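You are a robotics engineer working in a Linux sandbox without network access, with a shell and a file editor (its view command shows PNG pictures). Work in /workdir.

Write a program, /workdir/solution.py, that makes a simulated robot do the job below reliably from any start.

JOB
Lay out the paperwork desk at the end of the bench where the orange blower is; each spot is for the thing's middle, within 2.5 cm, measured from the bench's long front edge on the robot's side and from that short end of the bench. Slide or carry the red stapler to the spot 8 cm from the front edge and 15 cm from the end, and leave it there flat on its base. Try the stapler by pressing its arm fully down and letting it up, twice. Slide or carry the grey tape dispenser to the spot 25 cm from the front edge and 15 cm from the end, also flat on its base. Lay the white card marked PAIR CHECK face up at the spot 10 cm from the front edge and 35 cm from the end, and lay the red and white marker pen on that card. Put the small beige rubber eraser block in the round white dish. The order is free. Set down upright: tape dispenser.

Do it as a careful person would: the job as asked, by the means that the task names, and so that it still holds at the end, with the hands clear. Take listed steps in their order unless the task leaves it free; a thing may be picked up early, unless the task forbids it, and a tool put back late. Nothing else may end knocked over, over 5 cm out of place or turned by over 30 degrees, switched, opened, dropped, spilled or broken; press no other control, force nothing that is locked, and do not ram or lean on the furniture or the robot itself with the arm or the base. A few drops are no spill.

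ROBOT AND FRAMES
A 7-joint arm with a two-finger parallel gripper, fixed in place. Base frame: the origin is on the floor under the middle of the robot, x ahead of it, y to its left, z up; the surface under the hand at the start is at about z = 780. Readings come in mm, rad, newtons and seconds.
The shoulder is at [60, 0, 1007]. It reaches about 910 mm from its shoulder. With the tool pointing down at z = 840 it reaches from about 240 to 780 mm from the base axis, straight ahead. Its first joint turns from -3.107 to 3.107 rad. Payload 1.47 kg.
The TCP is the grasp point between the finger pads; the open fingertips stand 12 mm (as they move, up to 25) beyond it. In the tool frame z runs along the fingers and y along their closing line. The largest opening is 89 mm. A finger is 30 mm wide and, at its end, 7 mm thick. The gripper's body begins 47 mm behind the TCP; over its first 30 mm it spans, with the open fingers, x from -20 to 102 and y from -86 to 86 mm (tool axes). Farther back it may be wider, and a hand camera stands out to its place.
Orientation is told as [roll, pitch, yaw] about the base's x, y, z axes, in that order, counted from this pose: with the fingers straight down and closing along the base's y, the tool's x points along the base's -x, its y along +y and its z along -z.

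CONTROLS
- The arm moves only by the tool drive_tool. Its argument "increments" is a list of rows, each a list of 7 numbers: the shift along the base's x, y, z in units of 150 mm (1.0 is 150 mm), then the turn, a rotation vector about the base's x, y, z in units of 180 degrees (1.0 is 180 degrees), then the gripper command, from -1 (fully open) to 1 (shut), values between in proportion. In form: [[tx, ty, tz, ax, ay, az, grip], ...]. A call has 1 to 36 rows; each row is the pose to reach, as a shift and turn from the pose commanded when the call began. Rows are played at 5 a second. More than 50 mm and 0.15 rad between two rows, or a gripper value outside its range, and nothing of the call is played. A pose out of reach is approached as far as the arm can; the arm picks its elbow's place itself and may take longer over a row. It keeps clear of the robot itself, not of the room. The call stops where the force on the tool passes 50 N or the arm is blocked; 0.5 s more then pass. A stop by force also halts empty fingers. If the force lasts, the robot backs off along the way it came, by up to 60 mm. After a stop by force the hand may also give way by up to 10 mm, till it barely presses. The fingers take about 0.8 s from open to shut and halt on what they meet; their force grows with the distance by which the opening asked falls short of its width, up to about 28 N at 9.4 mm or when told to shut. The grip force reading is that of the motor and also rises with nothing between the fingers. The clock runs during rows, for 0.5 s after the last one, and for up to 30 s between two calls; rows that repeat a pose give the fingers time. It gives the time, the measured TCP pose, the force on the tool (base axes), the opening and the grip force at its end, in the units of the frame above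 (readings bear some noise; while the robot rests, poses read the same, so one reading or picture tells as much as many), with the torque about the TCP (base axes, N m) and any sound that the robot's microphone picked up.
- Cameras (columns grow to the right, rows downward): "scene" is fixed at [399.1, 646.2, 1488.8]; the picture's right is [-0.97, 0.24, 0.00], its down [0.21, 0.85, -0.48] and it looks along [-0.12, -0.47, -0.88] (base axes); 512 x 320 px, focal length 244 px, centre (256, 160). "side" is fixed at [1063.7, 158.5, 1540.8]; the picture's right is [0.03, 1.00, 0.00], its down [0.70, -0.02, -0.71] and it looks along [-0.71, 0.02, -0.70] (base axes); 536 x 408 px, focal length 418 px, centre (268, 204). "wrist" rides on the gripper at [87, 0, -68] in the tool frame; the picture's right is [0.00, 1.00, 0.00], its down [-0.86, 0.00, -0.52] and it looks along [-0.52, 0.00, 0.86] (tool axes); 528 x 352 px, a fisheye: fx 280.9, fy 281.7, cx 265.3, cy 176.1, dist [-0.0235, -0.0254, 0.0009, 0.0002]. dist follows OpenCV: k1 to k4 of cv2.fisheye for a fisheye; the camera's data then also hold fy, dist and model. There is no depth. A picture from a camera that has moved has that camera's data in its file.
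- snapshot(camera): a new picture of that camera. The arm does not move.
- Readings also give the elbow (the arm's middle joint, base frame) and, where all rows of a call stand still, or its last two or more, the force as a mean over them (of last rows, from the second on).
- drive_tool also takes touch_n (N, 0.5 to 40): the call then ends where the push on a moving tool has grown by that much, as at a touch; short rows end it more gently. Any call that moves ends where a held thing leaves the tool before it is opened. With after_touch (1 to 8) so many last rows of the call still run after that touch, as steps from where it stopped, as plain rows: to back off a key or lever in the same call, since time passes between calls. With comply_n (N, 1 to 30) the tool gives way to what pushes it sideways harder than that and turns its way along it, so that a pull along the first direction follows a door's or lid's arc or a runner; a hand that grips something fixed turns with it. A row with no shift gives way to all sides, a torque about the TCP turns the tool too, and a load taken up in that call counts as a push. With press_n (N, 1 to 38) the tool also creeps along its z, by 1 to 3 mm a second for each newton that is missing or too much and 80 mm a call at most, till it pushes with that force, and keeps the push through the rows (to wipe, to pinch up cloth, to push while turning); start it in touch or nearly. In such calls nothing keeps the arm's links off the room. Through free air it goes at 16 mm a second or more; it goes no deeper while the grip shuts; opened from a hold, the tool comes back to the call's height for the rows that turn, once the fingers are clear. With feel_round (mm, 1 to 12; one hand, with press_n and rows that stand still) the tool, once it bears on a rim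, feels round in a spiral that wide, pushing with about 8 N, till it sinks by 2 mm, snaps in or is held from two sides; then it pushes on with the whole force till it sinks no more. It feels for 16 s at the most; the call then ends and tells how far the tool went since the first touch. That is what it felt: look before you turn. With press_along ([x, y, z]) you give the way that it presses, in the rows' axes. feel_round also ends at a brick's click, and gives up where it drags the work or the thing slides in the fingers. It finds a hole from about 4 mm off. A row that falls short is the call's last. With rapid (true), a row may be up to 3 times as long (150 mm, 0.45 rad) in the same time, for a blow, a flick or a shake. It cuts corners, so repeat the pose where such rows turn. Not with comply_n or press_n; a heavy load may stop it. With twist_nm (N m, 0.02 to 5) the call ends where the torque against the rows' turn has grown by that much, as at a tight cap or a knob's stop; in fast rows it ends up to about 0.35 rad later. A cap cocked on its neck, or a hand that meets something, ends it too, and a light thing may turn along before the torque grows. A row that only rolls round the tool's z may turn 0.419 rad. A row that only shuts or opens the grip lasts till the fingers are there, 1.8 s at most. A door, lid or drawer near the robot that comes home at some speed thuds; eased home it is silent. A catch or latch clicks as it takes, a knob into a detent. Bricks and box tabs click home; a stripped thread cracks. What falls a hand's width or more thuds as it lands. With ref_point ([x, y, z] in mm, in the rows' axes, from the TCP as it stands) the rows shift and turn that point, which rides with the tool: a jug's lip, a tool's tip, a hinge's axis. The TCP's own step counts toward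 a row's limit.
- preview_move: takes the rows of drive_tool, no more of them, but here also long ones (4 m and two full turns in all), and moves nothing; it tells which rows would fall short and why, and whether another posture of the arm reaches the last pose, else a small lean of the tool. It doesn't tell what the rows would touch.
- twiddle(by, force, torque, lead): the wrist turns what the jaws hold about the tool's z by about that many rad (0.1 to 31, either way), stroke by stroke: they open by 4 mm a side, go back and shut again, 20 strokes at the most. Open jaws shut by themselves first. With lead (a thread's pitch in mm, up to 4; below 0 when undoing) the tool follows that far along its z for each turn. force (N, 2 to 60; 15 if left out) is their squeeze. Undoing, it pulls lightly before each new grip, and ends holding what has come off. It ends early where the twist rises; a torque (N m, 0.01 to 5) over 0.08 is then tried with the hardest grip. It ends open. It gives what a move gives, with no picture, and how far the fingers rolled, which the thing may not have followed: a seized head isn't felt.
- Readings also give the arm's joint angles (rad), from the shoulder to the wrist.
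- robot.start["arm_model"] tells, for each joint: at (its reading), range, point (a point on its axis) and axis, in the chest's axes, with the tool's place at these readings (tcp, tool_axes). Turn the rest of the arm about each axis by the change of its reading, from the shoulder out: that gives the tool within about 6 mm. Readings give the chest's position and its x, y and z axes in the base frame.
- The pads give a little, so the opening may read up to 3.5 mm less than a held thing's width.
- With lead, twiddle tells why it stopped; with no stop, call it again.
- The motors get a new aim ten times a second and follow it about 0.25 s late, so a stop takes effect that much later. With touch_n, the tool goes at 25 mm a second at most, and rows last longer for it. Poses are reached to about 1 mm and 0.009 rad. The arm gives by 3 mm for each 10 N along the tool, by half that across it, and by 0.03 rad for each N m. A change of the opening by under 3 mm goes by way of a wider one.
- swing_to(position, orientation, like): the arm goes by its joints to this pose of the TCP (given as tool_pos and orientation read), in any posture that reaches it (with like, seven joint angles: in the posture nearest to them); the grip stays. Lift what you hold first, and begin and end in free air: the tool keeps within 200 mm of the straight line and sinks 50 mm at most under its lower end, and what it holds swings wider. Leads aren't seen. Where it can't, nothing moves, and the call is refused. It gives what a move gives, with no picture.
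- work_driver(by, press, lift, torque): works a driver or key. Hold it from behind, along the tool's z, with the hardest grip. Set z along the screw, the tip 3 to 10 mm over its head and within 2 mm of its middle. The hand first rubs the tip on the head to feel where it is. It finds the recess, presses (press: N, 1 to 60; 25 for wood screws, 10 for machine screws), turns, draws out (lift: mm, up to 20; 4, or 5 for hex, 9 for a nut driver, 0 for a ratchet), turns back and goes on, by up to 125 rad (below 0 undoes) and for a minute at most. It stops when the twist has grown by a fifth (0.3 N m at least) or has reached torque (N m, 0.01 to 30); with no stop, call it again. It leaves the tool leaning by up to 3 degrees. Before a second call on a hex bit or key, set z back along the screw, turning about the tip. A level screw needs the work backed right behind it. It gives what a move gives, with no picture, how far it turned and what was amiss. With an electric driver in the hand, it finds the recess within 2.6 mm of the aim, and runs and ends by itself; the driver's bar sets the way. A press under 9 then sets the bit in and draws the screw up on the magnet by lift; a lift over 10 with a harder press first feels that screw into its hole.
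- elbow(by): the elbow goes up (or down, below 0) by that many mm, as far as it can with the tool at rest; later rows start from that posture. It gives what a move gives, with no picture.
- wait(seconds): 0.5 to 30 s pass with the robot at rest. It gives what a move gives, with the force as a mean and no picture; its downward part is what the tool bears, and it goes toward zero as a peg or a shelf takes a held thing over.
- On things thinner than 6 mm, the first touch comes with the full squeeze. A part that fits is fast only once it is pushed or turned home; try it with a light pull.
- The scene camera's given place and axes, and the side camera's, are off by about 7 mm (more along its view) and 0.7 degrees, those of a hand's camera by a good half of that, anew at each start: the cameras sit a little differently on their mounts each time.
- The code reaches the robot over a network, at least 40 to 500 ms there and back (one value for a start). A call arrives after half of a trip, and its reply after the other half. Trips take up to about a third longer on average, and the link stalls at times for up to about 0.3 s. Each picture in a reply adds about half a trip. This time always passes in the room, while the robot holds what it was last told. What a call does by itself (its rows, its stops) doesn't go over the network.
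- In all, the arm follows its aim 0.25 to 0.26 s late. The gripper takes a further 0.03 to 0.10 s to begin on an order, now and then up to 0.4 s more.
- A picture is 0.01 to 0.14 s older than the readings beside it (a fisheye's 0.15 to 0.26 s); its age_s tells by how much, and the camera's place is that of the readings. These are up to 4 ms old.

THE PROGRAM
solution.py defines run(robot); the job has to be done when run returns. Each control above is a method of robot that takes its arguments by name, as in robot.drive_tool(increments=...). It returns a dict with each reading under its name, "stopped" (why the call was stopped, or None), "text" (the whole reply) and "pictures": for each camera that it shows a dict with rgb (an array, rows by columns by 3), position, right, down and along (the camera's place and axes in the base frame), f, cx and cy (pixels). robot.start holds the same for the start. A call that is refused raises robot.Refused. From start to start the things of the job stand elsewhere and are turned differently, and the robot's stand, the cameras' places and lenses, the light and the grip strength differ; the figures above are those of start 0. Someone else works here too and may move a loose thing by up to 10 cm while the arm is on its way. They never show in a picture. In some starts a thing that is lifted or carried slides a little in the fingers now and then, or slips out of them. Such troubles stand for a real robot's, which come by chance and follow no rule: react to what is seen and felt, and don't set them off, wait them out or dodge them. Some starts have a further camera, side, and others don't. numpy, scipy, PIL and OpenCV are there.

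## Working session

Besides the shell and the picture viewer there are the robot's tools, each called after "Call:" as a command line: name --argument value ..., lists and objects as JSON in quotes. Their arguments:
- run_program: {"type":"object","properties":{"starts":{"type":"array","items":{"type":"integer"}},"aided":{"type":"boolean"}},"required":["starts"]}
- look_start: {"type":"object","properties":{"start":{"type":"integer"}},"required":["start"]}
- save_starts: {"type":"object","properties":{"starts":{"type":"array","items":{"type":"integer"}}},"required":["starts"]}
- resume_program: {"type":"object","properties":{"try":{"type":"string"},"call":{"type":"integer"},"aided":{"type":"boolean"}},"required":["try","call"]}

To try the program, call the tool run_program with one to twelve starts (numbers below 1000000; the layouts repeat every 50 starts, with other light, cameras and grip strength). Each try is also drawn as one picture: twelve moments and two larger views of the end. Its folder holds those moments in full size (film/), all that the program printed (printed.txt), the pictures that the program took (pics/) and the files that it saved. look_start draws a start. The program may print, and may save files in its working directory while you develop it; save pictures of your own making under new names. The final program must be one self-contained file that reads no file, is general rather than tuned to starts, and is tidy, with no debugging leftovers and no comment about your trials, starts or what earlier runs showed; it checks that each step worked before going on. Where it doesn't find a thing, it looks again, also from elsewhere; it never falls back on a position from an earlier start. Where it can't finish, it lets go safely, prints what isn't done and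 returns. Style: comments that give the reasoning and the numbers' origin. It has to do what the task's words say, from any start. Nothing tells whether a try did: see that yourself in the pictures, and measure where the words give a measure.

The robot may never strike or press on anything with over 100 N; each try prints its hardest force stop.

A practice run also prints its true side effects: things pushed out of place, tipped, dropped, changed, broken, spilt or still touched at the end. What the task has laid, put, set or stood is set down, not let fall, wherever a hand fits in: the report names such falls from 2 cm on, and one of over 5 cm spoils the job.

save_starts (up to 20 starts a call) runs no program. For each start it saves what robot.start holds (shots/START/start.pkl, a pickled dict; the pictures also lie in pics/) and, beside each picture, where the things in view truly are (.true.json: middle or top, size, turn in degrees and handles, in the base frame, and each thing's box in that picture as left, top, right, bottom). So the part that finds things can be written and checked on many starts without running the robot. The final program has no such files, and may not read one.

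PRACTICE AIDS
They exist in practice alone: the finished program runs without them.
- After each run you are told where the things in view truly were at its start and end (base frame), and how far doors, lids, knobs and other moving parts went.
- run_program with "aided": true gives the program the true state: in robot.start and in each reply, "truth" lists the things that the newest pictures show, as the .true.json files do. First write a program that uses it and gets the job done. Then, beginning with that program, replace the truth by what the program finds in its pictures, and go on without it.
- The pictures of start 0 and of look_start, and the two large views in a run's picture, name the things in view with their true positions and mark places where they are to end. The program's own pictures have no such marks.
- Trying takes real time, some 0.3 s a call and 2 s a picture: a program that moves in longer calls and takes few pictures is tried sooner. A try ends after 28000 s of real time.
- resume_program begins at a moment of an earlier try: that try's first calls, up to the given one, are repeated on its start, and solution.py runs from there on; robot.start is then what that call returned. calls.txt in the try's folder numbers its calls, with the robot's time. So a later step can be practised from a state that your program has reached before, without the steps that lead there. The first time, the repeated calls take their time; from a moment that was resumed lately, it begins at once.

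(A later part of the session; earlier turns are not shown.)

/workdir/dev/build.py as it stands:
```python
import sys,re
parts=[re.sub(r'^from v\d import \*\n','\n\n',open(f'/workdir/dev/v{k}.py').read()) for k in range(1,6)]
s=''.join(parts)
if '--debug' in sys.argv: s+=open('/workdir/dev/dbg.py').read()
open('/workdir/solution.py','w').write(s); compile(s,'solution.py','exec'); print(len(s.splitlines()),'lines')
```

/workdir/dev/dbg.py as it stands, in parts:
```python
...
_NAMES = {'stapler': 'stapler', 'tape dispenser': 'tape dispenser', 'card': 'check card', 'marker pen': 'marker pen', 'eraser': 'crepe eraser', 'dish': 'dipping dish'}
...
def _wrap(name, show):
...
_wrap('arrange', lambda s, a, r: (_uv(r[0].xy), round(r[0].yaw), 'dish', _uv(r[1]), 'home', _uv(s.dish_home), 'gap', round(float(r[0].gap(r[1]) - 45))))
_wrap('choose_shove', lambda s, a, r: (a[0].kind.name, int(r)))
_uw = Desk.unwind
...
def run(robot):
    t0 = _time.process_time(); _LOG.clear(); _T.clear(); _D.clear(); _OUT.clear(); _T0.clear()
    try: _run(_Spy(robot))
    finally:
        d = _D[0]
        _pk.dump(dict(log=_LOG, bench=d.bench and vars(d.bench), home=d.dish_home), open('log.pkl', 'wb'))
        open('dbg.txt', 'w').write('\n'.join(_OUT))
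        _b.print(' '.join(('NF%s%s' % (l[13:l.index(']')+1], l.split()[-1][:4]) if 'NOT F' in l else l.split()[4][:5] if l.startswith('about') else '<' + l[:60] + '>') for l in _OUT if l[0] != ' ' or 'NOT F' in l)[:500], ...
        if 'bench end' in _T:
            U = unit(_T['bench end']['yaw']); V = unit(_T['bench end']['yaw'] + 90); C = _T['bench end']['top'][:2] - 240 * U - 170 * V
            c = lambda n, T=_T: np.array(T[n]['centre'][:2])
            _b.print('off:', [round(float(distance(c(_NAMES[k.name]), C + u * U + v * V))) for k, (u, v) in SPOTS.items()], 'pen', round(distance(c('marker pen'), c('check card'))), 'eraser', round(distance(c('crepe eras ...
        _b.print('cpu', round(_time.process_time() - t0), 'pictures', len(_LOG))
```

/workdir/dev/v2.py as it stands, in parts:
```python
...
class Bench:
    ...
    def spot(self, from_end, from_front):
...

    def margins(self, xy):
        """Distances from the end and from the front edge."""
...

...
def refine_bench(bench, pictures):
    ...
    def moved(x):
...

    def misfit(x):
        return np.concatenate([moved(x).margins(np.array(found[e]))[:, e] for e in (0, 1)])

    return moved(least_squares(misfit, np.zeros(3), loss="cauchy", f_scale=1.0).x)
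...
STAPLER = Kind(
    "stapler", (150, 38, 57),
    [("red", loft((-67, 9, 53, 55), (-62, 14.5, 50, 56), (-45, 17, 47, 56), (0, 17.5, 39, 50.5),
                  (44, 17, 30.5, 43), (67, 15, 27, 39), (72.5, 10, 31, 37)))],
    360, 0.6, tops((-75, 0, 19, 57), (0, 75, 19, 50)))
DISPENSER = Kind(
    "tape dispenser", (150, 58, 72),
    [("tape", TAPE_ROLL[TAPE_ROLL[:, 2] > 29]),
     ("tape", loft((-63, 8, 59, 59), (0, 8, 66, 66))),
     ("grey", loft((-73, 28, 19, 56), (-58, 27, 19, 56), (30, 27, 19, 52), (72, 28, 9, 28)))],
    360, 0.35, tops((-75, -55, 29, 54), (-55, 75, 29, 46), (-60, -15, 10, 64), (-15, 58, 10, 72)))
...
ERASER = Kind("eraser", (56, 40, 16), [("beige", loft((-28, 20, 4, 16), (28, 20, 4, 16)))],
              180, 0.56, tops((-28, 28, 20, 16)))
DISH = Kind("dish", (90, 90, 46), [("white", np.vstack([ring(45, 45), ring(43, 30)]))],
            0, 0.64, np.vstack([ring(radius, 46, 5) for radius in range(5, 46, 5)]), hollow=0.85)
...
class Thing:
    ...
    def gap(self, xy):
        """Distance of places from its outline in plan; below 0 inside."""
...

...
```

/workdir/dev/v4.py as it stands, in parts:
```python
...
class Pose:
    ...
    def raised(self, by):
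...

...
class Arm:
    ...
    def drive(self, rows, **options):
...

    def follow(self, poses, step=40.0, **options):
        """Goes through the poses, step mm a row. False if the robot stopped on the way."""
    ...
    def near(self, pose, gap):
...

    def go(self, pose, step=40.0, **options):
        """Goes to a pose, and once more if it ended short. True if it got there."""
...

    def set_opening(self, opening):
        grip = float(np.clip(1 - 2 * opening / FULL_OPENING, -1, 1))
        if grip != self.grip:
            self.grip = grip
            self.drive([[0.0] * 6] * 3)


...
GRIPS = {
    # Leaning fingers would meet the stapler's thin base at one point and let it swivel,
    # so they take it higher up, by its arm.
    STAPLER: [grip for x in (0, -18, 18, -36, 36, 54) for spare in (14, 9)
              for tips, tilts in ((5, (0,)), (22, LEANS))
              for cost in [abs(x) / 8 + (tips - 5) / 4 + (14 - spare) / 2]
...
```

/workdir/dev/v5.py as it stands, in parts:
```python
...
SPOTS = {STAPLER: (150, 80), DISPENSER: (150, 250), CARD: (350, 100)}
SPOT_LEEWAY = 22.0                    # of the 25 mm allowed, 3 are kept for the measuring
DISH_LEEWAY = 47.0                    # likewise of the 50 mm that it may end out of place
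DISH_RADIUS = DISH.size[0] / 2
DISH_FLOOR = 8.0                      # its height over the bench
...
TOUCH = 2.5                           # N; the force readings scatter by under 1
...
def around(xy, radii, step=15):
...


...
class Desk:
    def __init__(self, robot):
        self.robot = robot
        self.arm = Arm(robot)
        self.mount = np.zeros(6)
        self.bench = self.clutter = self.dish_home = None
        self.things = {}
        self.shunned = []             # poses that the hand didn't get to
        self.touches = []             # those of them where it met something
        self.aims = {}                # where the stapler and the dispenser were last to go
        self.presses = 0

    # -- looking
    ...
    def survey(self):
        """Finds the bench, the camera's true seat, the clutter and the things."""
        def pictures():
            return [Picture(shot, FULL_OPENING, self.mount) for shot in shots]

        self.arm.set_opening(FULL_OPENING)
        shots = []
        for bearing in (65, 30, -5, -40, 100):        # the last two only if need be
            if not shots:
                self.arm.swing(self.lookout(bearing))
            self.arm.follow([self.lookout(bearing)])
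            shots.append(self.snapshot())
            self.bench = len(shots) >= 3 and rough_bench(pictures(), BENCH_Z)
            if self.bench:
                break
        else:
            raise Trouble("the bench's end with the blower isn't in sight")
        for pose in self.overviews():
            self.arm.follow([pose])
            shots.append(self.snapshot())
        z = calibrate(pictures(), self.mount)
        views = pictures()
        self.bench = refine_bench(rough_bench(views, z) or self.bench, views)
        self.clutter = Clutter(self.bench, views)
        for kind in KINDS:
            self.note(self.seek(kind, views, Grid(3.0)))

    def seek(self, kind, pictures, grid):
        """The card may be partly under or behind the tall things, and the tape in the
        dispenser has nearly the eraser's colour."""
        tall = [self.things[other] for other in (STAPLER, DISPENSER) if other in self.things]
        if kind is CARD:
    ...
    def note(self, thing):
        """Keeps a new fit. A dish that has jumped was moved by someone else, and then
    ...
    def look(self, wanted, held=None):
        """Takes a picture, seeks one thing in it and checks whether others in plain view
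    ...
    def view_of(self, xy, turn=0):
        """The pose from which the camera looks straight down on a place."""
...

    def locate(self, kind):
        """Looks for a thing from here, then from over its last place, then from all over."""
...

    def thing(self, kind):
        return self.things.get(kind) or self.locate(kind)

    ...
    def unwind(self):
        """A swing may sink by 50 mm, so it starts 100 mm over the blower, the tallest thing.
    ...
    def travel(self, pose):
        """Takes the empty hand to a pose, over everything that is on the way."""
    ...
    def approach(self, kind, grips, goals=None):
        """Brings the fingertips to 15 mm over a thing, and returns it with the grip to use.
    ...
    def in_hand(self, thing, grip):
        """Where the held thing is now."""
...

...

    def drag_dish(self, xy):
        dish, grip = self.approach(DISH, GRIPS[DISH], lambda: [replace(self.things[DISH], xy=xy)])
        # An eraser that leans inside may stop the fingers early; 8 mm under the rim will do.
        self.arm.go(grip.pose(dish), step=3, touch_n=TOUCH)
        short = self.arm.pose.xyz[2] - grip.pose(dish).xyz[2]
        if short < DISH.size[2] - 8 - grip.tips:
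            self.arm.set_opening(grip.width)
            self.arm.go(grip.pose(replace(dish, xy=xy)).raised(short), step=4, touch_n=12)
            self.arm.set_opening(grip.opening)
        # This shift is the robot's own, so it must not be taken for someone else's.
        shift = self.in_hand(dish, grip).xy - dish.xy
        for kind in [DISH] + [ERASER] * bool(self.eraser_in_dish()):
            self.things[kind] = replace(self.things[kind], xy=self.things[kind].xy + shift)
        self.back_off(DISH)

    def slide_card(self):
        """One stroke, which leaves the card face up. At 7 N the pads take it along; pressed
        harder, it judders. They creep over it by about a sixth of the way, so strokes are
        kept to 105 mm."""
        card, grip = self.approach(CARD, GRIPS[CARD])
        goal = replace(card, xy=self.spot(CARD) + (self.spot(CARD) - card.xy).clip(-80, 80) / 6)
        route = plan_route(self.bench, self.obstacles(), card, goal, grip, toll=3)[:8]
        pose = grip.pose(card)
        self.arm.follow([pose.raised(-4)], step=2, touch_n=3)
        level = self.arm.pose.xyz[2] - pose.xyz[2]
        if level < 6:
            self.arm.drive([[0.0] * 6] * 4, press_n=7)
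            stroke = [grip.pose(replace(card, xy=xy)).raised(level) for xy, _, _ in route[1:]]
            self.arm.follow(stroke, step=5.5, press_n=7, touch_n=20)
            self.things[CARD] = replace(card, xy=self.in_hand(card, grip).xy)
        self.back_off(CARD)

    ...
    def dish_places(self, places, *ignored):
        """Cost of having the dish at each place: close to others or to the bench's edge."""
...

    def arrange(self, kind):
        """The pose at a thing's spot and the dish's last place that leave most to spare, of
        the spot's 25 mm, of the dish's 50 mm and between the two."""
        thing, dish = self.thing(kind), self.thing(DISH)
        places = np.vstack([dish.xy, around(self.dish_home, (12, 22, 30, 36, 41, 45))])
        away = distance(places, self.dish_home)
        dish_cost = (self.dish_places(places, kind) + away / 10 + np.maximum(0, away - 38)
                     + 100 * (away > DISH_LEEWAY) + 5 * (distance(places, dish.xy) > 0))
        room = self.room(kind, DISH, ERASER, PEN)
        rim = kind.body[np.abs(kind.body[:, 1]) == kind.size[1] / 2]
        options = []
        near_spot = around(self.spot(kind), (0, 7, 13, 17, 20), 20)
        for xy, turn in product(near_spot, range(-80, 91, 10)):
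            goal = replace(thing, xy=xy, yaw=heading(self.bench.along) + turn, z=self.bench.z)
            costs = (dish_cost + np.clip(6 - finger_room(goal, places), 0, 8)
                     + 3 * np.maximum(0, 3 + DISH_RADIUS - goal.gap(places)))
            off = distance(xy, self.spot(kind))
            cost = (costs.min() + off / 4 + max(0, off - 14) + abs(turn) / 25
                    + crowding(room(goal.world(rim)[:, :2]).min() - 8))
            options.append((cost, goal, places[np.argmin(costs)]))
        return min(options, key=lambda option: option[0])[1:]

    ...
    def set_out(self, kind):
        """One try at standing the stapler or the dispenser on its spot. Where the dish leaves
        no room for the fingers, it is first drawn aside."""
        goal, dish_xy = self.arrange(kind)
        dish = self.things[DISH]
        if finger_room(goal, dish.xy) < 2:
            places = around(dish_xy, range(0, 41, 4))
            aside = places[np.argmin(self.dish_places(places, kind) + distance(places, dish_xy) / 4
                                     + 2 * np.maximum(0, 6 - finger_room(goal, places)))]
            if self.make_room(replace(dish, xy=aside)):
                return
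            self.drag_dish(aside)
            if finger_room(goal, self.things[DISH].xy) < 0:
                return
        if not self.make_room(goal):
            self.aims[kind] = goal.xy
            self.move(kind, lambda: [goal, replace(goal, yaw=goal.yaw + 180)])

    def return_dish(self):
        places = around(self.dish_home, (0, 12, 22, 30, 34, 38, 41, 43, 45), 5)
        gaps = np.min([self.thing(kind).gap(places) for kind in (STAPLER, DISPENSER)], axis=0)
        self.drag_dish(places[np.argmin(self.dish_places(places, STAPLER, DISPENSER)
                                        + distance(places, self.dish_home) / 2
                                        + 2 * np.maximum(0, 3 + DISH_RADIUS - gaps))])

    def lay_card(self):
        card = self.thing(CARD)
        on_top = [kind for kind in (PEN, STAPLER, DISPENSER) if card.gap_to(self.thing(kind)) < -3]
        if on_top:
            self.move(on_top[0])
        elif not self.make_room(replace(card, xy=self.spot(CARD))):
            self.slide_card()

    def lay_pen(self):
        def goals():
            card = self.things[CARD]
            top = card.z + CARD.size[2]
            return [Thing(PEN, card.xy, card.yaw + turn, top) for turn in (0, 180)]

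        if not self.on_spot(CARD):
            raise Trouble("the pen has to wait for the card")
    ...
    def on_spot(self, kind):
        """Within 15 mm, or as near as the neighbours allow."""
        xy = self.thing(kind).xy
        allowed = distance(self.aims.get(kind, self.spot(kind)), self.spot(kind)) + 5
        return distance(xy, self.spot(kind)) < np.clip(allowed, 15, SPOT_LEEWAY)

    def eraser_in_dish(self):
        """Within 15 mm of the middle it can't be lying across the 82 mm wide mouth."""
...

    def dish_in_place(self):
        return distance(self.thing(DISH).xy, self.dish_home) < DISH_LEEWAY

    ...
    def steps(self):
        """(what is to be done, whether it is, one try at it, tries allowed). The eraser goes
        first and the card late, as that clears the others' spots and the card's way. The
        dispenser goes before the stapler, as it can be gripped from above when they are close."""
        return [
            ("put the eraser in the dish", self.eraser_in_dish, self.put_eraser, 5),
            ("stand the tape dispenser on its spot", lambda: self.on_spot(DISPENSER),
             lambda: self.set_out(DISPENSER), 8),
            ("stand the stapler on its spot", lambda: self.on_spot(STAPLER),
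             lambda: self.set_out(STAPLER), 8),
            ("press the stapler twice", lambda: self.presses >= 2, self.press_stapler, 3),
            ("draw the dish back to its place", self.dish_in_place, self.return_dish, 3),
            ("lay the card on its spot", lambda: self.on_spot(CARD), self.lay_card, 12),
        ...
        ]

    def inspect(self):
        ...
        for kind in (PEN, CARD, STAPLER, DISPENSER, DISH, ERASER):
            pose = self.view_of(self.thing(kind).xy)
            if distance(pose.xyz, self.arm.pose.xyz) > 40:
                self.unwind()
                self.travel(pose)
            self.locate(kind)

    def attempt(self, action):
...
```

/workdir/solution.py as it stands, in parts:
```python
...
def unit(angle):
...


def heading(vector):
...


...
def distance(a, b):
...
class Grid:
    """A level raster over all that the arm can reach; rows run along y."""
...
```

```bash
cd /workdir/dev; cp v4.py v4_g.py; cp v5.py v5_g.py; python - <<'EOF'
def edit(f, pairs):
    s=open(f).read()
    for old,new in pairs:
        if isinstance(old,tuple): old=s[s.index(old[0]):s.index(old[1])]
        assert s.count(old)==1,(f,old)
        s=s.replace(old,new)
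    open(f,'w').write(s)

edit('v2.py',[('''        return np.concatenate([moved(x).margins(np.array(found[e]))[:, e] for e in (0, 1)])
''','''        """The bright top blurs out over its end by 1 mm; its front edge is worn dark."""
        return np.concatenate([moved(x).margins(np.array(found[edge]))[:, edge] + blur
                               for edge, blur in enumerate((1.0, 0.0))])
''')])

edit('v4.py',[('''    def set_opening(self, opening):''','''    def ease(self, pose, way, **options):
        """Goes to a pose from behind, along this way, to within half a mm. The joints move in
        steps that make about 1 mm, so the last stretch is asked for a little at a time."""
        going = self.follow([replace(pose, xyz=pose.xyz - 1.5 * way)], step=4, **options)
        for _ in range(15):
            if not going or (pose.xyz - self.pose.xyz) @ way < 0.5:
                break
            going = self.drive([[*(0.4 * way / 150), 0, 0, 0]] * 2, **options)

    def set_opening(self, opening):''')])

edit('v5.py',[
('''SPOT_LEEWAY = 22.0                    # of the 25 mm allowed, 3 are kept for the measuring
DISH_LEEWAY = 47.0                    # likewise of the 50 mm that it may end out of place
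''','''SPOT_TOLERANCE = 25.0                 # as the job allows
DISH_TOLERANCE = 50.0                 # how far anything else may end out of place
'''),
('''        self.presses = 0
''','''        self.reserve = 3.0            # the part of a tolerance that is kept for errors of measure
        self.presses = 0
'''),
('''            self.note(self.seek(kind, views, Grid(3.0)))
''','''            self.note(self.seek(kind, views, Grid(3.0)))
        if DISH in self.things:       # seen as it will be later, so that the errors cancel
            self.travel(self.view_of(self.dish_home))
            self.look(DISH)
            self.dish_home = self.things[DISH].xy
'''),
('''    def thing(self, kind):
''','''    def gauge(self, kind):
        """Locates a thing from straight above. So seen, the dish's place repeats to 0.2 mm."""
        pose = self.view_of(self.thing(kind).xy)
        if not self.arm.near(pose, 40):
            self.unwind()
            self.travel(pose)
        return self.locate(kind)

    def thing(self, kind):
'''),
(('    def drag_dish(self, xy):','    def slide_card(self):'),'''    def drag_dish(self, xy, grips):
        """Takes the fingers from the dish's middle to this place. Returns the grip used and
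        how far the dish has stayed behind them."""
        dish, grip = self.approach(DISH, grips, lambda: [replace(self.things[DISH], xy=xy)])
        # An eraser that leans inside may stop the fingers early; 8 mm under the rim will do.
        self.arm.go(grip.pose(dish), step=3, touch_n=TOUCH)
        short = self.arm.pose.xyz[2] - grip.pose(dish).xyz[2]
        if short < DISH.size[2] - 8 - grip.tips:
            self.arm.set_opening(grip.width)
            self.arm.ease(grip.pose(replace(dish, xy=xy)).raised(short),
                          np.append(unit(heading(xy - dish.xy)), 0), touch_n=12)
        reached = self.in_hand(dish, grip).xy
        self.arm.set_opening(grip.opening)
        # This shift is the robot's own, so it must not be taken for someone else's.
        for kind in [DISH] + [ERASER] * bool(self.eraser_in_dish()):
            self.things[kind] = replace(self.things[kind],
                                        xy=self.things[kind].xy + reached - dish.xy)
        return grip, reached - self.gauge(DISH).xy

'''),
('''                     + 100 * (away > DISH_LEEWAY) + 5 * (distance(places, dish.xy) > 0))''',
 '''                     + 100 * (away > DISH_TOLERANCE - self.reserve)
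                     + 5 * (distance(places, dish.xy) > 0))'''),
('''            self.drag_dish(aside)
''','''            self.drag_dish(aside, GRIPS[DISH])
'''),
(('    def return_dish(self):','    def lay_card(self):'),'''    def return_dish(self):
        """Draws the dish as near to its place as the dispenser lets it. If that place is right
        on the dispenser's spot, both tolerances together leave as little as 1 mm to spare.
        The dish then pushes the dispenser on, till each has its share of that."""
        dispenser = self.thing(DISPENSER)
        spare = (SPOT_TOLERANCE - distance(dispenser.xy, self.spot(DISPENSER))
                 + DISH_TOLERANCE - DISH_RADIUS + dispenser.gap(self.dish_home))
        self.reserve = np.clip(spare / 4, 0.35, 3)
        farthest = DISH_TOLERANCE - 1.5 * self.reserve - 0.3
        places = around(self.dish_home, farthest * np.sqrt(np.linspace(0, 1, 16)), 5)
        gaps = np.min([self.thing(kind).gap(places) for kind in (STAPLER, DISPENSER)], axis=0)
        place = places[np.argmin(self.dish_places(places, STAPLER, DISPENSER)
                                 + distance(places, self.dish_home) / 2
                                 + 2 * np.maximum(0, 3 + DISH_RADIUS - gaps))]
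        # Against the dispenser it lags by 2 or 3 mm, which the next drag makes up for.
        grip, lag = self.drag_dish(place, GRIPS[DISH])
        for _ in range(3):
            if self.dish_in_place() or np.linalg.norm(lag) > 6:
                break
            grip, lag = self.drag_dish(place + lag, [grip])

'''),
('''        return distance(xy, self.spot(kind)) < np.clip(allowed, 15, SPOT_LEEWAY)''',
 '''        return distance(xy, self.spot(kind)) < np.clip(allowed, 15, SPOT_TOLERANCE - self.reserve)'''),
('''self.dish_home) < DISH_LEEWAY''','''self.dish_home) < DISH_TOLERANCE - self.reserve'''),
('''self.dish_in_place, self.return_dish, 3)''','''self.dish_in_place, self.return_dish, 2)'''),
('''            pose = self.view_of(self.thing(kind).xy)
            if distance(pose.xyz, self.arm.pose.xyz) > 40:
                self.unwind()
                self.travel(pose)
            self.locate(kind)
''','''            self.gauge(kind)
'''),
])
s=open('dbg.py').read()
s=s.replace("_wrap('choose_shove'","_wrap('drag_dish', lambda s, a, r: ('aim', round(distance(a[0], s.dish_home), 2), 'lag', r[1].round(2), 'yaw', round(r[0].turn), 'away', round(distance(s.things[DISH].xy, s.dish_home), 2), 'disp', round(distance(s.things[DISPENSER].xy, s.spot(DISPENSER)), 2), 'reserve', round(s.reserve, 2), 'home', s.dish_home.round(2), 'dish', s.things[DISH].xy.round(2)))\n_wrap('choose_shove'")
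s=s.replace("round(float(distance(c(_NAMES[k.name]), C + u * U + v * V)))","round(float(distance(c(_NAMES[k.name]), C + u * U + v * V)), 1)").replace("c('dipping dish', _T0))))","c('dipping dish', _T0)), 1))")
open('dbg.py','w').write(s)
EOF
awk 'length>100' v?.py; python build.py --debug; cat >> ../solution.py <<'EOF'
_steps = Desk.steps
Desk.steps = lambda self: [s for s in _steps(self) if 'dish' in s[0] or 'tape' in s[0]]
EOF
```

```text
1861 lines
```

Call:
run_program --starts '[45,95,145,46]' --aided true

```text
start 45: the program ran to its end; ended at 286 s after 124 calls; force stops 0; side effects: dip dish was pushed out of place; picture: runs/044_start45/film.png
truly, at the start (base frame, mm): stapler middle [413.0, -3.0, 796.0], turned -45.0 degrees; bench end top [254.0, 340.0, 780.0], turned -45.0 degrees; stapler arm middle [414.0, -4.0, 821.0], turned to -0.0 degrees (shut 0.0, open 9.0); tape dispenser middle [525.0, 67.0, 816.0], turned -45.0 degrees; check card middle [422.0, 160.0, 781.0], turned -45.0 degrees; marker pen middle [320.0, 315.0, 789.0], turned 148.0 degrees; crepe eraser middle [145.0, 533.0, 788.0], turned 80.0 degrees; dip dish top [247.0, 461.0, 788.0], turned -59.0 degrees; short end of the ankle strap middle [558.0, 235.0, 866.0]; short end of the ankle strap middle [622.0, 173.0, 866.0]; ankle strap middle [608.0, 238.0, 843.0]; parcel scale tare button middle [484.0, 314.0, 799.0], slid to -0.0 (shut 0.0, open 2.0); silver left shoe ankle chain middle [627.0, 248.0, 827.0], turned to 0.0 degrees (shut -70.0, open 70.0); left party shoe middle [634.0, 302.0, 834.0], turned -41.0 degrees; silver right shoe ankle chain middle [651.0, 224.0, 827.0], turned to 0.0 degrees (shut -70.0, open 70.0); ankle strap middle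 [670.0, 170.0, 841.0]
truly, at the end (base frame, mm): stapler middle [413.0, -3.0, 796.0], turned -45.0 degrees; bench end top [254.0, 340.0, 780.0], turned -45.0 degrees; stapler arm middle [414.0, -4.0, 821.0], turned to -0.0 degrees (shut 0.0, open 9.0); tape dispenser middle [231.0, 449.0, 816.0], turned -45.0 degrees; check card middle [419.0, 161.0, 781.0], turned -45.0 degrees; marker pen middle [320.0, 315.0, 789.0], turned 148.0 degrees; crepe eraser middle [295.0, 524.0, 796.0], turned 71.0 degrees; dip dish top [296.0, 522.0, 788.0], turned -64.0 degrees; dipping dish middle [296.0, 522.0, 803.0], turned -64.0 degrees; heat dial middle [355.0, 617.0, 840.0], turned to -45.0 degrees (shut -45.0, open 45.0); blower switch middle [410.0, 565.0, 836.0], turned to -12.0 degrees (shut -12.0, open 12.0); blower head middle [443.0, 656.0, 945.0], turned to -0.0 degrees (shut -30.0, open 25.0); hot-air blower middle [420.0, 633.0, 872.0], turned -45.0 degrees; parcel scale middle [505.0, 414.0, 789.0], turned -45.0 degrees; parcel scale tare button middle [484.0, 314.0, 799.0], slid to -0.0 (shut 0.0, open 2.0); short end of the ankle strap middle [558.0, 235.0, 866.0]
truly, parts that move: stapler arm turns from 0 (shut) to 9 (open) degrees: -0 at the start, -0 to -0 on the way, -0 at the end; parcel scale tare button slides from 0 (shut) to 2 (open) mm: -0 at the start, -0 to -0 on the way, -0 at the end; silver left shoe ankle chain turns from -70 (shut) to 70 (open) degrees: 0 at the start, 0 to 0 on the way, 0 at the end; silver right shoe ankle chain turns from -70 (shut) to 70 (open) degrees: 0 at the start, 0 to 0 on the way, 0 at the end; heat dial turns from -45 (shut) to 45 (open) degrees: -45 at the start, -45 to -45 on the way, -45 at the end; blower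 switch turns from -12 (shut) to 12 (open) degrees: -12 at the start, -12 to -12 on the way, -12 at the end; blower head turns from -30 (shut) to 25 (open) degrees: -0 at the start, -0 to -0 on the way, -0 at the end
erase tape dish <there is no room for the hand at the dish> dish <there is no room for the hand at the dish> dish <there is no room for the hand at the dish> <UNWIND [-2.098, 1.525, 2.377, 2.864, -1.178, 1.379, 0.871]> <not done: draw the dish back to its place> | STOPs 0
off: [446.8, 19.5, 146.2] pen 183 eraser 2 dish 78.2
cpu 26 pictures 40

start 95: the program ran to its end; ended at 281 s after 120 calls; force stops 0; side effects: dip dish was pushed out of place; picture: runs/044_start95/film.png
truly, at the start (base frame, mm): stapler middle [413.0, -3.0, 796.0], turned -45.0 degrees; bench end top [254.0, 340.0, 780.0], turned -45.0 degrees; stapler arm middle [414.0, -4.0, 821.0], turned to -0.0 degrees (shut 0.0, open 9.0); tape dispenser middle [525.0, 67.0, 816.0], turned -45.0 degrees; check card middle [422.0, 160.0, 781.0], turned -45.0 degrees; marker pen middle [320.0, 315.0, 789.0], turned 148.0 degrees; crepe eraser middle [145.0, 533.0, 788.0], turned 80.0 degrees; dip dish top [247.0, 461.0, 788.0], turned -59.0 degrees; parcel scale tare button middle [484.0, 314.0, 799.0], slid to -0.0 (shut 0.0, open 2.0); blower switch middle [410.0, 565.0, 836.0], turned to -12.0 degrees (shut -12.0, open 12.0); dipping dish middle [247.0, 461.0, 803.0], turned -59.0 degrees; parcel scale middle [505.0, 414.0, 789.0], turned -45.0 degrees; blower head middle [443.0, 656.0, 945.0], turned to -0.0 degrees (shut -30.0, open 25.0); heat dial middle [355.0, 617.0, 840.0], turned to -45.0 degrees (shut -45.0, open 45.0); ankle strap middle [608.0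, 238.0, 843.0]; hot-air blower middle [420.0, 633.0, 872.0], turned -45.0 degrees
truly, at the end (base frame, mm): stapler middle [413.0, -3.0, 796.0], turned -45.0 degrees; bench end top [254.0, 340.0, 780.0], turned -45.0 degrees; stapler arm middle [414.0, -4.0, 821.0], turned to -0.0 degrees (shut 0.0, open 9.0); tape dispenser middle [231.0, 448.0, 816.0], turned -45.0 degrees; check card middle [420.0, 160.0, 781.0], turned -45.0 degrees; marker pen middle [320.0, 315.0, 789.0], turned 148.0 degrees; crepe eraser middle [297.0, 525.0, 796.0], turned 74.0 degrees; dip dish top [297.0, 524.0, 788.0], turned -60.0 degrees; dipping dish middle [297.0, 524.0, 803.0], turned -60.0 degrees; heat dial middle [355.0, 617.0, 840.0], turned to -45.0 degrees (shut -45.0, open 45.0); blower switch middle [410.0, 565.0, 836.0], turned to -12.0 degrees (shut -12.0, open 12.0); blower head middle [443.0, 656.0, 945.0], turned to -0.0 degrees (shut -30.0, open 25.0); hot-air blower middle [420.0, 633.0, 872.0], turned -45.0 degrees; parcel scale middle [505.0, 414.0, 789.0], turned -45.0 degrees; parcel scale tare button middle [484.0, 314.0, 799.0], slid to -0.0 (shut 0.0, open 2.0); short end of the ankle strap middle [558.0, 235.0, 866.0]
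truly, parts that move: stapler arm turns from 0 (shut) to 9 (open) degrees: -0 at the start, -0 to -0 on the way, -0 at the end; parcel scale tare button slides from 0 (shut) to 2 (open) mm: -0 at the start, -0 to -0 on the way, -0 at the end; blower switch turns from -12 (shut) to 12 (open) degrees: -12 at the start, -12 to -12 on the way, -12 at the end; blower head turns from -30 (shut) to 25 (open) degrees: -0 at the start, -0 to -0 on the way, -0 at the end; heat dial turns from -45 (shut) to 45 (open) degrees: -45 at the start, -45 to -45 on the way, -45 at the end; silver left shoe ankle chain turns from -70 (shut) to 70 (open) degrees: 0 at the start, 0 to 0 on the way, 0 at the end; silver right shoe ankle chain turns from -70 (shut) to 70 (open) degrees: 0 at the start, 0 to 0 on the way, 0 at the end
erase tape dish <there is no room for the hand at the dish> dish <there is no room for the hand at the dish> dish <there is no room for the hand at the dish> <not done: draw the dish back to its place> | STOPs 0
off: [446.8, 20.1, 147.5] pen 184 eraser 1 dish 80.4
cpu 26 pictures 39

start 145: the program ran to its end; ended at 322 s after 139 calls; force stops 0; side effects: dip dish was pushed out of place; picture: runs/044_start145/film.png
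truly, at the start (base frame, mm): stapler middle [413.0, -3.0, 796.0], turned -45.0 degrees; bench end top [254.0, 340.0, 780.0], turned -45.0 degrees; stapler arm middle [414.0, -4.0, 821.0], turned to -0.0 degrees (shut 0.0, open 9.0); tape dispenser middle [525.0, 67.0, 816.0], turned -45.0 degrees; check card middle [422.0, 160.0, 781.0], turned -45.0 degrees; marker pen middle [320.0, 315.0, 789.0], turned 148.0 degrees; crepe eraser middle [145.0, 533.0, 788.0], turned 80.0 degrees; dip dish top [247.0, 461.0, 788.0], turned -59.0 degrees; dipping dish middle [247.0, 461.0, 803.0], turned -59.0 degrees; heat dial middle [355.0, 617.0, 840.0], turned to -45.0 degrees (shut -45.0, open 45.0); blower switch middle [410.0, 565.0, 836.0], turned to -12.0 degrees (shut -12.0, open 12.0); blower head middle [443.0, 656.0, 945.0], turned to -0.0 degrees (shut -30.0, open 25.0)
truly, at the end (base frame, mm): stapler middle [413.0, -3.0, 796.0], turned -45.0 degrees; bench end top [254.0, 340.0, 780.0], turned -45.0 degrees; stapler arm middle [414.0, -4.0, 821.0], turned to -0.0 degrees (shut 0.0, open 9.0); tape dispenser middle [233.0, 448.0, 816.0], turned -45.0 degrees; check card middle [421.0, 160.0, 781.0], turned -45.0 degrees; marker pen middle [320.0, 315.0, 789.0], turned 148.0 degrees; crepe eraser middle [305.0, 521.0, 796.0], turned 75.0 degrees; dip dish top [305.0, 519.0, 788.0], turned -60.0 degrees; dipping dish middle [305.0, 519.0, 803.0], turned -60.0 degrees; heat dial middle [355.0, 617.0, 840.0], turned to -45.0 degrees (shut -45.0, open 45.0); blower switch middle [410.0, 565.0, 836.0], turned to -12.0 degrees (shut -12.0, open 12.0); blower head middle [443.0, 656.0, 945.0], turned to -0.0 degrees (shut -30.0, open 25.0); hot-air blower middle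 [420.0, 633.0, 872.0], turned -45.0 degrees; parcel scale middle [505.0, 414.0, 789.0], turned -45.0 degrees; parcel scale tare button middle [484.0, 314.0, 799.0], slid to -0.0 (shut 0.0, open 2.0); short end of the ankle strap middle [558.0, 235.0, 866.0]
truly, parts that move: stapler arm turns from 0 (shut) to 9 (open) degrees: -0 at the start, -0 to -0 on the way, -0 at the end; heat dial turns from -45 (shut) to 45 (open) degrees: -45 at the start, -45 to -45 on the way, -45 at the end; blower switch turns from -12 (shut) to 12 (open) degrees: -12 at the start, -12 to -12 on the way, -12 at the end; blower head turns from -30 (shut) to 25 (open) degrees: -0 at the start, -0 to -0 on the way, -0 at the end; parcel scale tare button slides from 0 (shut) to 2 (open) mm: -0 at the start, -0 to -0 on the way, -0 at the end; silver left shoe ankle chain turns from -70 (shut) to 70 (open) degrees: 0 at the start, 0 to 0 on the way, 0 at the end; silver right shoe ankle chain turns from -70 (shut) to 70 (open) degrees: 0 at the start, 0 to 0 on the way, 0 at the end
erase tape <the tape dispenser has slipped> tape dish <there is no room for the hand at the dish> dish <there is no room for the hand at the dish> dish <there is no room for the hand at the dish> <not done: draw the dish back to its place> | STOPs 0
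off: [446.8, 18.5, 148.4] pen 185 eraser 2 dish 82.0
cpu 29 pictures 42

start 46: the program ran to its end; ended at 346 s after 173 calls; force stops 0; side effects: none; picture: runs/044_start46/film.png
truly, at the start (base frame, mm): stapler middle [681.0, 174.0, 796.0], turned -45.0 degrees; bench end top [396.0, 340.0, 780.0], turned -45.0 degrees; stapler arm middle [682.0, 173.0, 821.0], turned to -0.0 degrees (shut 0.0, open 9.0); tape dispenser middle [709.0, 7.0, 816.0], turned -45.0 degrees; check card middle [594.0, 156.0, 781.0], turned -45.0 degrees; marker pen middle [495.0, 325.0, 789.0], turned 159.0 degrees; crepe eraser middle [367.0, 577.0, 788.0], turned -39.0 degrees; dip dish top [392.0, 458.0, 788.0], turned -118.0 degrees
truly, at the end (base frame, mm): stapler middle [681.0, 174.0, 796.0], turned -45.0 degrees; bench end top [396.0, 340.0, 780.0], turned -45.0 degrees; stapler arm middle [682.0, 173.0, 821.0], turned to -0.0 degrees (shut 0.0, open 9.0); tape dispenser middle [367.0, 465.0, 816.0], turned 76.0 degrees; check card middle [594.0, 156.0, 781.0], turned -45.0 degrees; marker pen middle [495.0, 325.0, 789.0], turned 159.0 degrees; crepe eraser middle [438.0, 446.0, 796.0], turned -48.0 degrees; dip dish top [438.0, 446.0, 788.0], turned -121.0 degrees; dipping dish middle [438.0, 446.0, 803.0], turned -121.0 degrees; blower switch middle [551.0, 566.0, 836.0], turned to -12.0 degrees (shut -12.0, open 12.0); heat dial middle [497.0, 618.0, 840.0], turned to -45.0 degrees (shut -45.0, open 45.0); parcel scale tare button middle [625.0, 314.0, 799.0], slid to -0.0 (shut 0.0, open 2.0); blower head middle [585.0, 656.0, 945.0], turned to -0.0 degrees (shut -30.0, open 25.0); parcel scale middle [647.0, 414.0, 789.0], turned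 -45.0 degrees; hot-air blower middle [562.0, 633.0, 872.0], turned -45.0 degrees; short end of the ankle strap middle [700.0, 235.0, 866.0]
truly, parts that move: stapler arm turns from 0 (shut) to 9 (open) degrees: -0 at the start, -0 to -0 on the way, -0 at the end; heat dial turns from -45 (shut) to 45 (open) degrees: -45 at the start, -45 to -45 on the way, -45 at the end; parcel scale tare button slides from 0 (shut) to 2 (open) mm: -0 at the start, -0 to -0 on the way, -0 at the end; silver right shoe ankle chain turns from -70 (shut) to 70 (open) degrees: 0 at the start, 0 to 0 on the way, 0 at the end; silver left shoe ankle chain turns from -70 (shut) to 70 (open) degrees: 0 at the start, 0 to 0 on the way, 0 at the end; blower head turns from -30 (shut) to 25 (open) degrees: -0 at the start, -0 to -0 on the way, -0 at the end; blower switch turns from -12 (shut) to 12 (open) degrees: -12 at the start, -12 to -12 on the way, -12 at the end
erase tape dish <the desk is laid out> | STOPs 0
off: [444.4, 22.4, 178.9] pen 196 eraser 0 dish 47.5
cpu 23 pictures 33
```

```bash
cd /workdir; for r in runs/044_start*; do echo $r; grep -E "drag_dish|arrange|^about" $r/dbg.txt | cut -c1-230 | sed 's/np.float64//g; s/array//g'; grep "fit.*tape disp" $r/dbg.txt | tail -1; done
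```

```text
runs/044_start145
about to put the eraser in the dish
about to stand the tape dispenser on its spot
   arrange ([148, 230], -45, 'dish', [149, 296], 'home', [149, 251], 'gap', -8)
   drag_dish ('aim', (81.0), 'lag', ([-0.55,  0.17]), 'yaw', -75, 'away', (81.68), 'disp', (481.38), 'reserve', 3.0, 'home', ([247.51, 461.33]), 'dish', ([305.47, 518.89]))
about to stand the tape dispenser on its spot
   arrange ([148, 230], -45, 'dish', [149, 296], 'home', [149, 251], 'gap', -8)
about to draw the dish back to its place
about to draw the dish back to its place
about to draw the dish back to its place
    fit[39] tape dispenser [147, 231] yaw-45 s0.82 err [-0.6  0.6] 0 z36
runs/044_start45
about to put the eraser in the dish
about to stand the tape dispenser on its spot
   arrange ([148, 230], -45, 'dish', [149, 295], 'home', [149, 250], 'gap', -9)
   drag_dish ('aim', (80.32), 'lag', ([0.9 , 1.87]), 'yaw', -90, 'away', (77.84), 'disp', (481.7), 'reserve', 3.0, 'home', ([246.59, 461.1 ]), 'dish', ([295.4 , 521.74]))
about to draw the dish back to its place
about to draw the dish back to its place
about to draw the dish back to its place
    fit[37] tape dispenser [146, 230] yaw-45 s0.83 err [-1.4  0.7] -0 z36
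runs/044_start46
about to put the eraser in the dish
about to stand the tape dispenser on its spot
   arrange ([132, 242], -105, 'dish', [192, 273], 'home', [153, 251], 'gap', -6)
   drag_dish ('aim', (77.0), 'lag', ([-0.14, -0.11]), 'yaw', -225, 'away', (76.97), 'disp', (554.33), 'reserve', 3.0, 'home', ([392.42, 457.99]), 'dish', ([466.44, 436.91]))
about to draw the dish back to its place
   drag_dish ('aim', (48.16), 'lag', ([-2.74,  1.2 ]), 'yaw', -180, 'away', (51.38), 'disp', (19.07), 'reserve', (1.03), 'home', ([392.42, 457.99]), 'dish', ([441.74, 443.6 ])
   drag_dish ('aim', (45.2), 'lag', ([-4.56,  1.6 ]), 'yaw', -180, 'away', (50.7), 'disp', (19.07), 'reserve', (1.03), 'home', ([392.42, 457.99]), 'dish', ([441.56, 445.5 ]))
   drag_dish ('aim', (43.34), 'lag', ([-4.82,  1.55]), 'yaw', -180, 'away', (48.84), 'disp', (19.07), 'reserve', (1.03), 'home', ([392.42, 457.99]), 'dish', ([439.62, 445.45])
    fit[30] tape dispenser [131, 238] yaw76 s0.79 err [ 0.8 -1. ] 0 z36
runs/044_start95
about to put the eraser in the dish
about to stand the tape dispenser on its spot
   arrange ([148, 230], -45, 'dish', [149, 296], 'home', [149, 251], 'gap', -8)
   drag_dish ('aim', (80.32), 'lag', ([-0.56,  0.93]), 'yaw', -90, 'away', (80.09), 'disp', (481.51), 'reserve', 3.0, 'home', ([247.93, 460.36]), 'dish', ([297.86, 522.98]))
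about to draw the dish back to its place
about to draw the dish back to its place
about to draw the dish back to its place
    fit[36] tape dispenser [147, 230] yaw-44 s0.81 err [0.6 0. ] 1 z36
```

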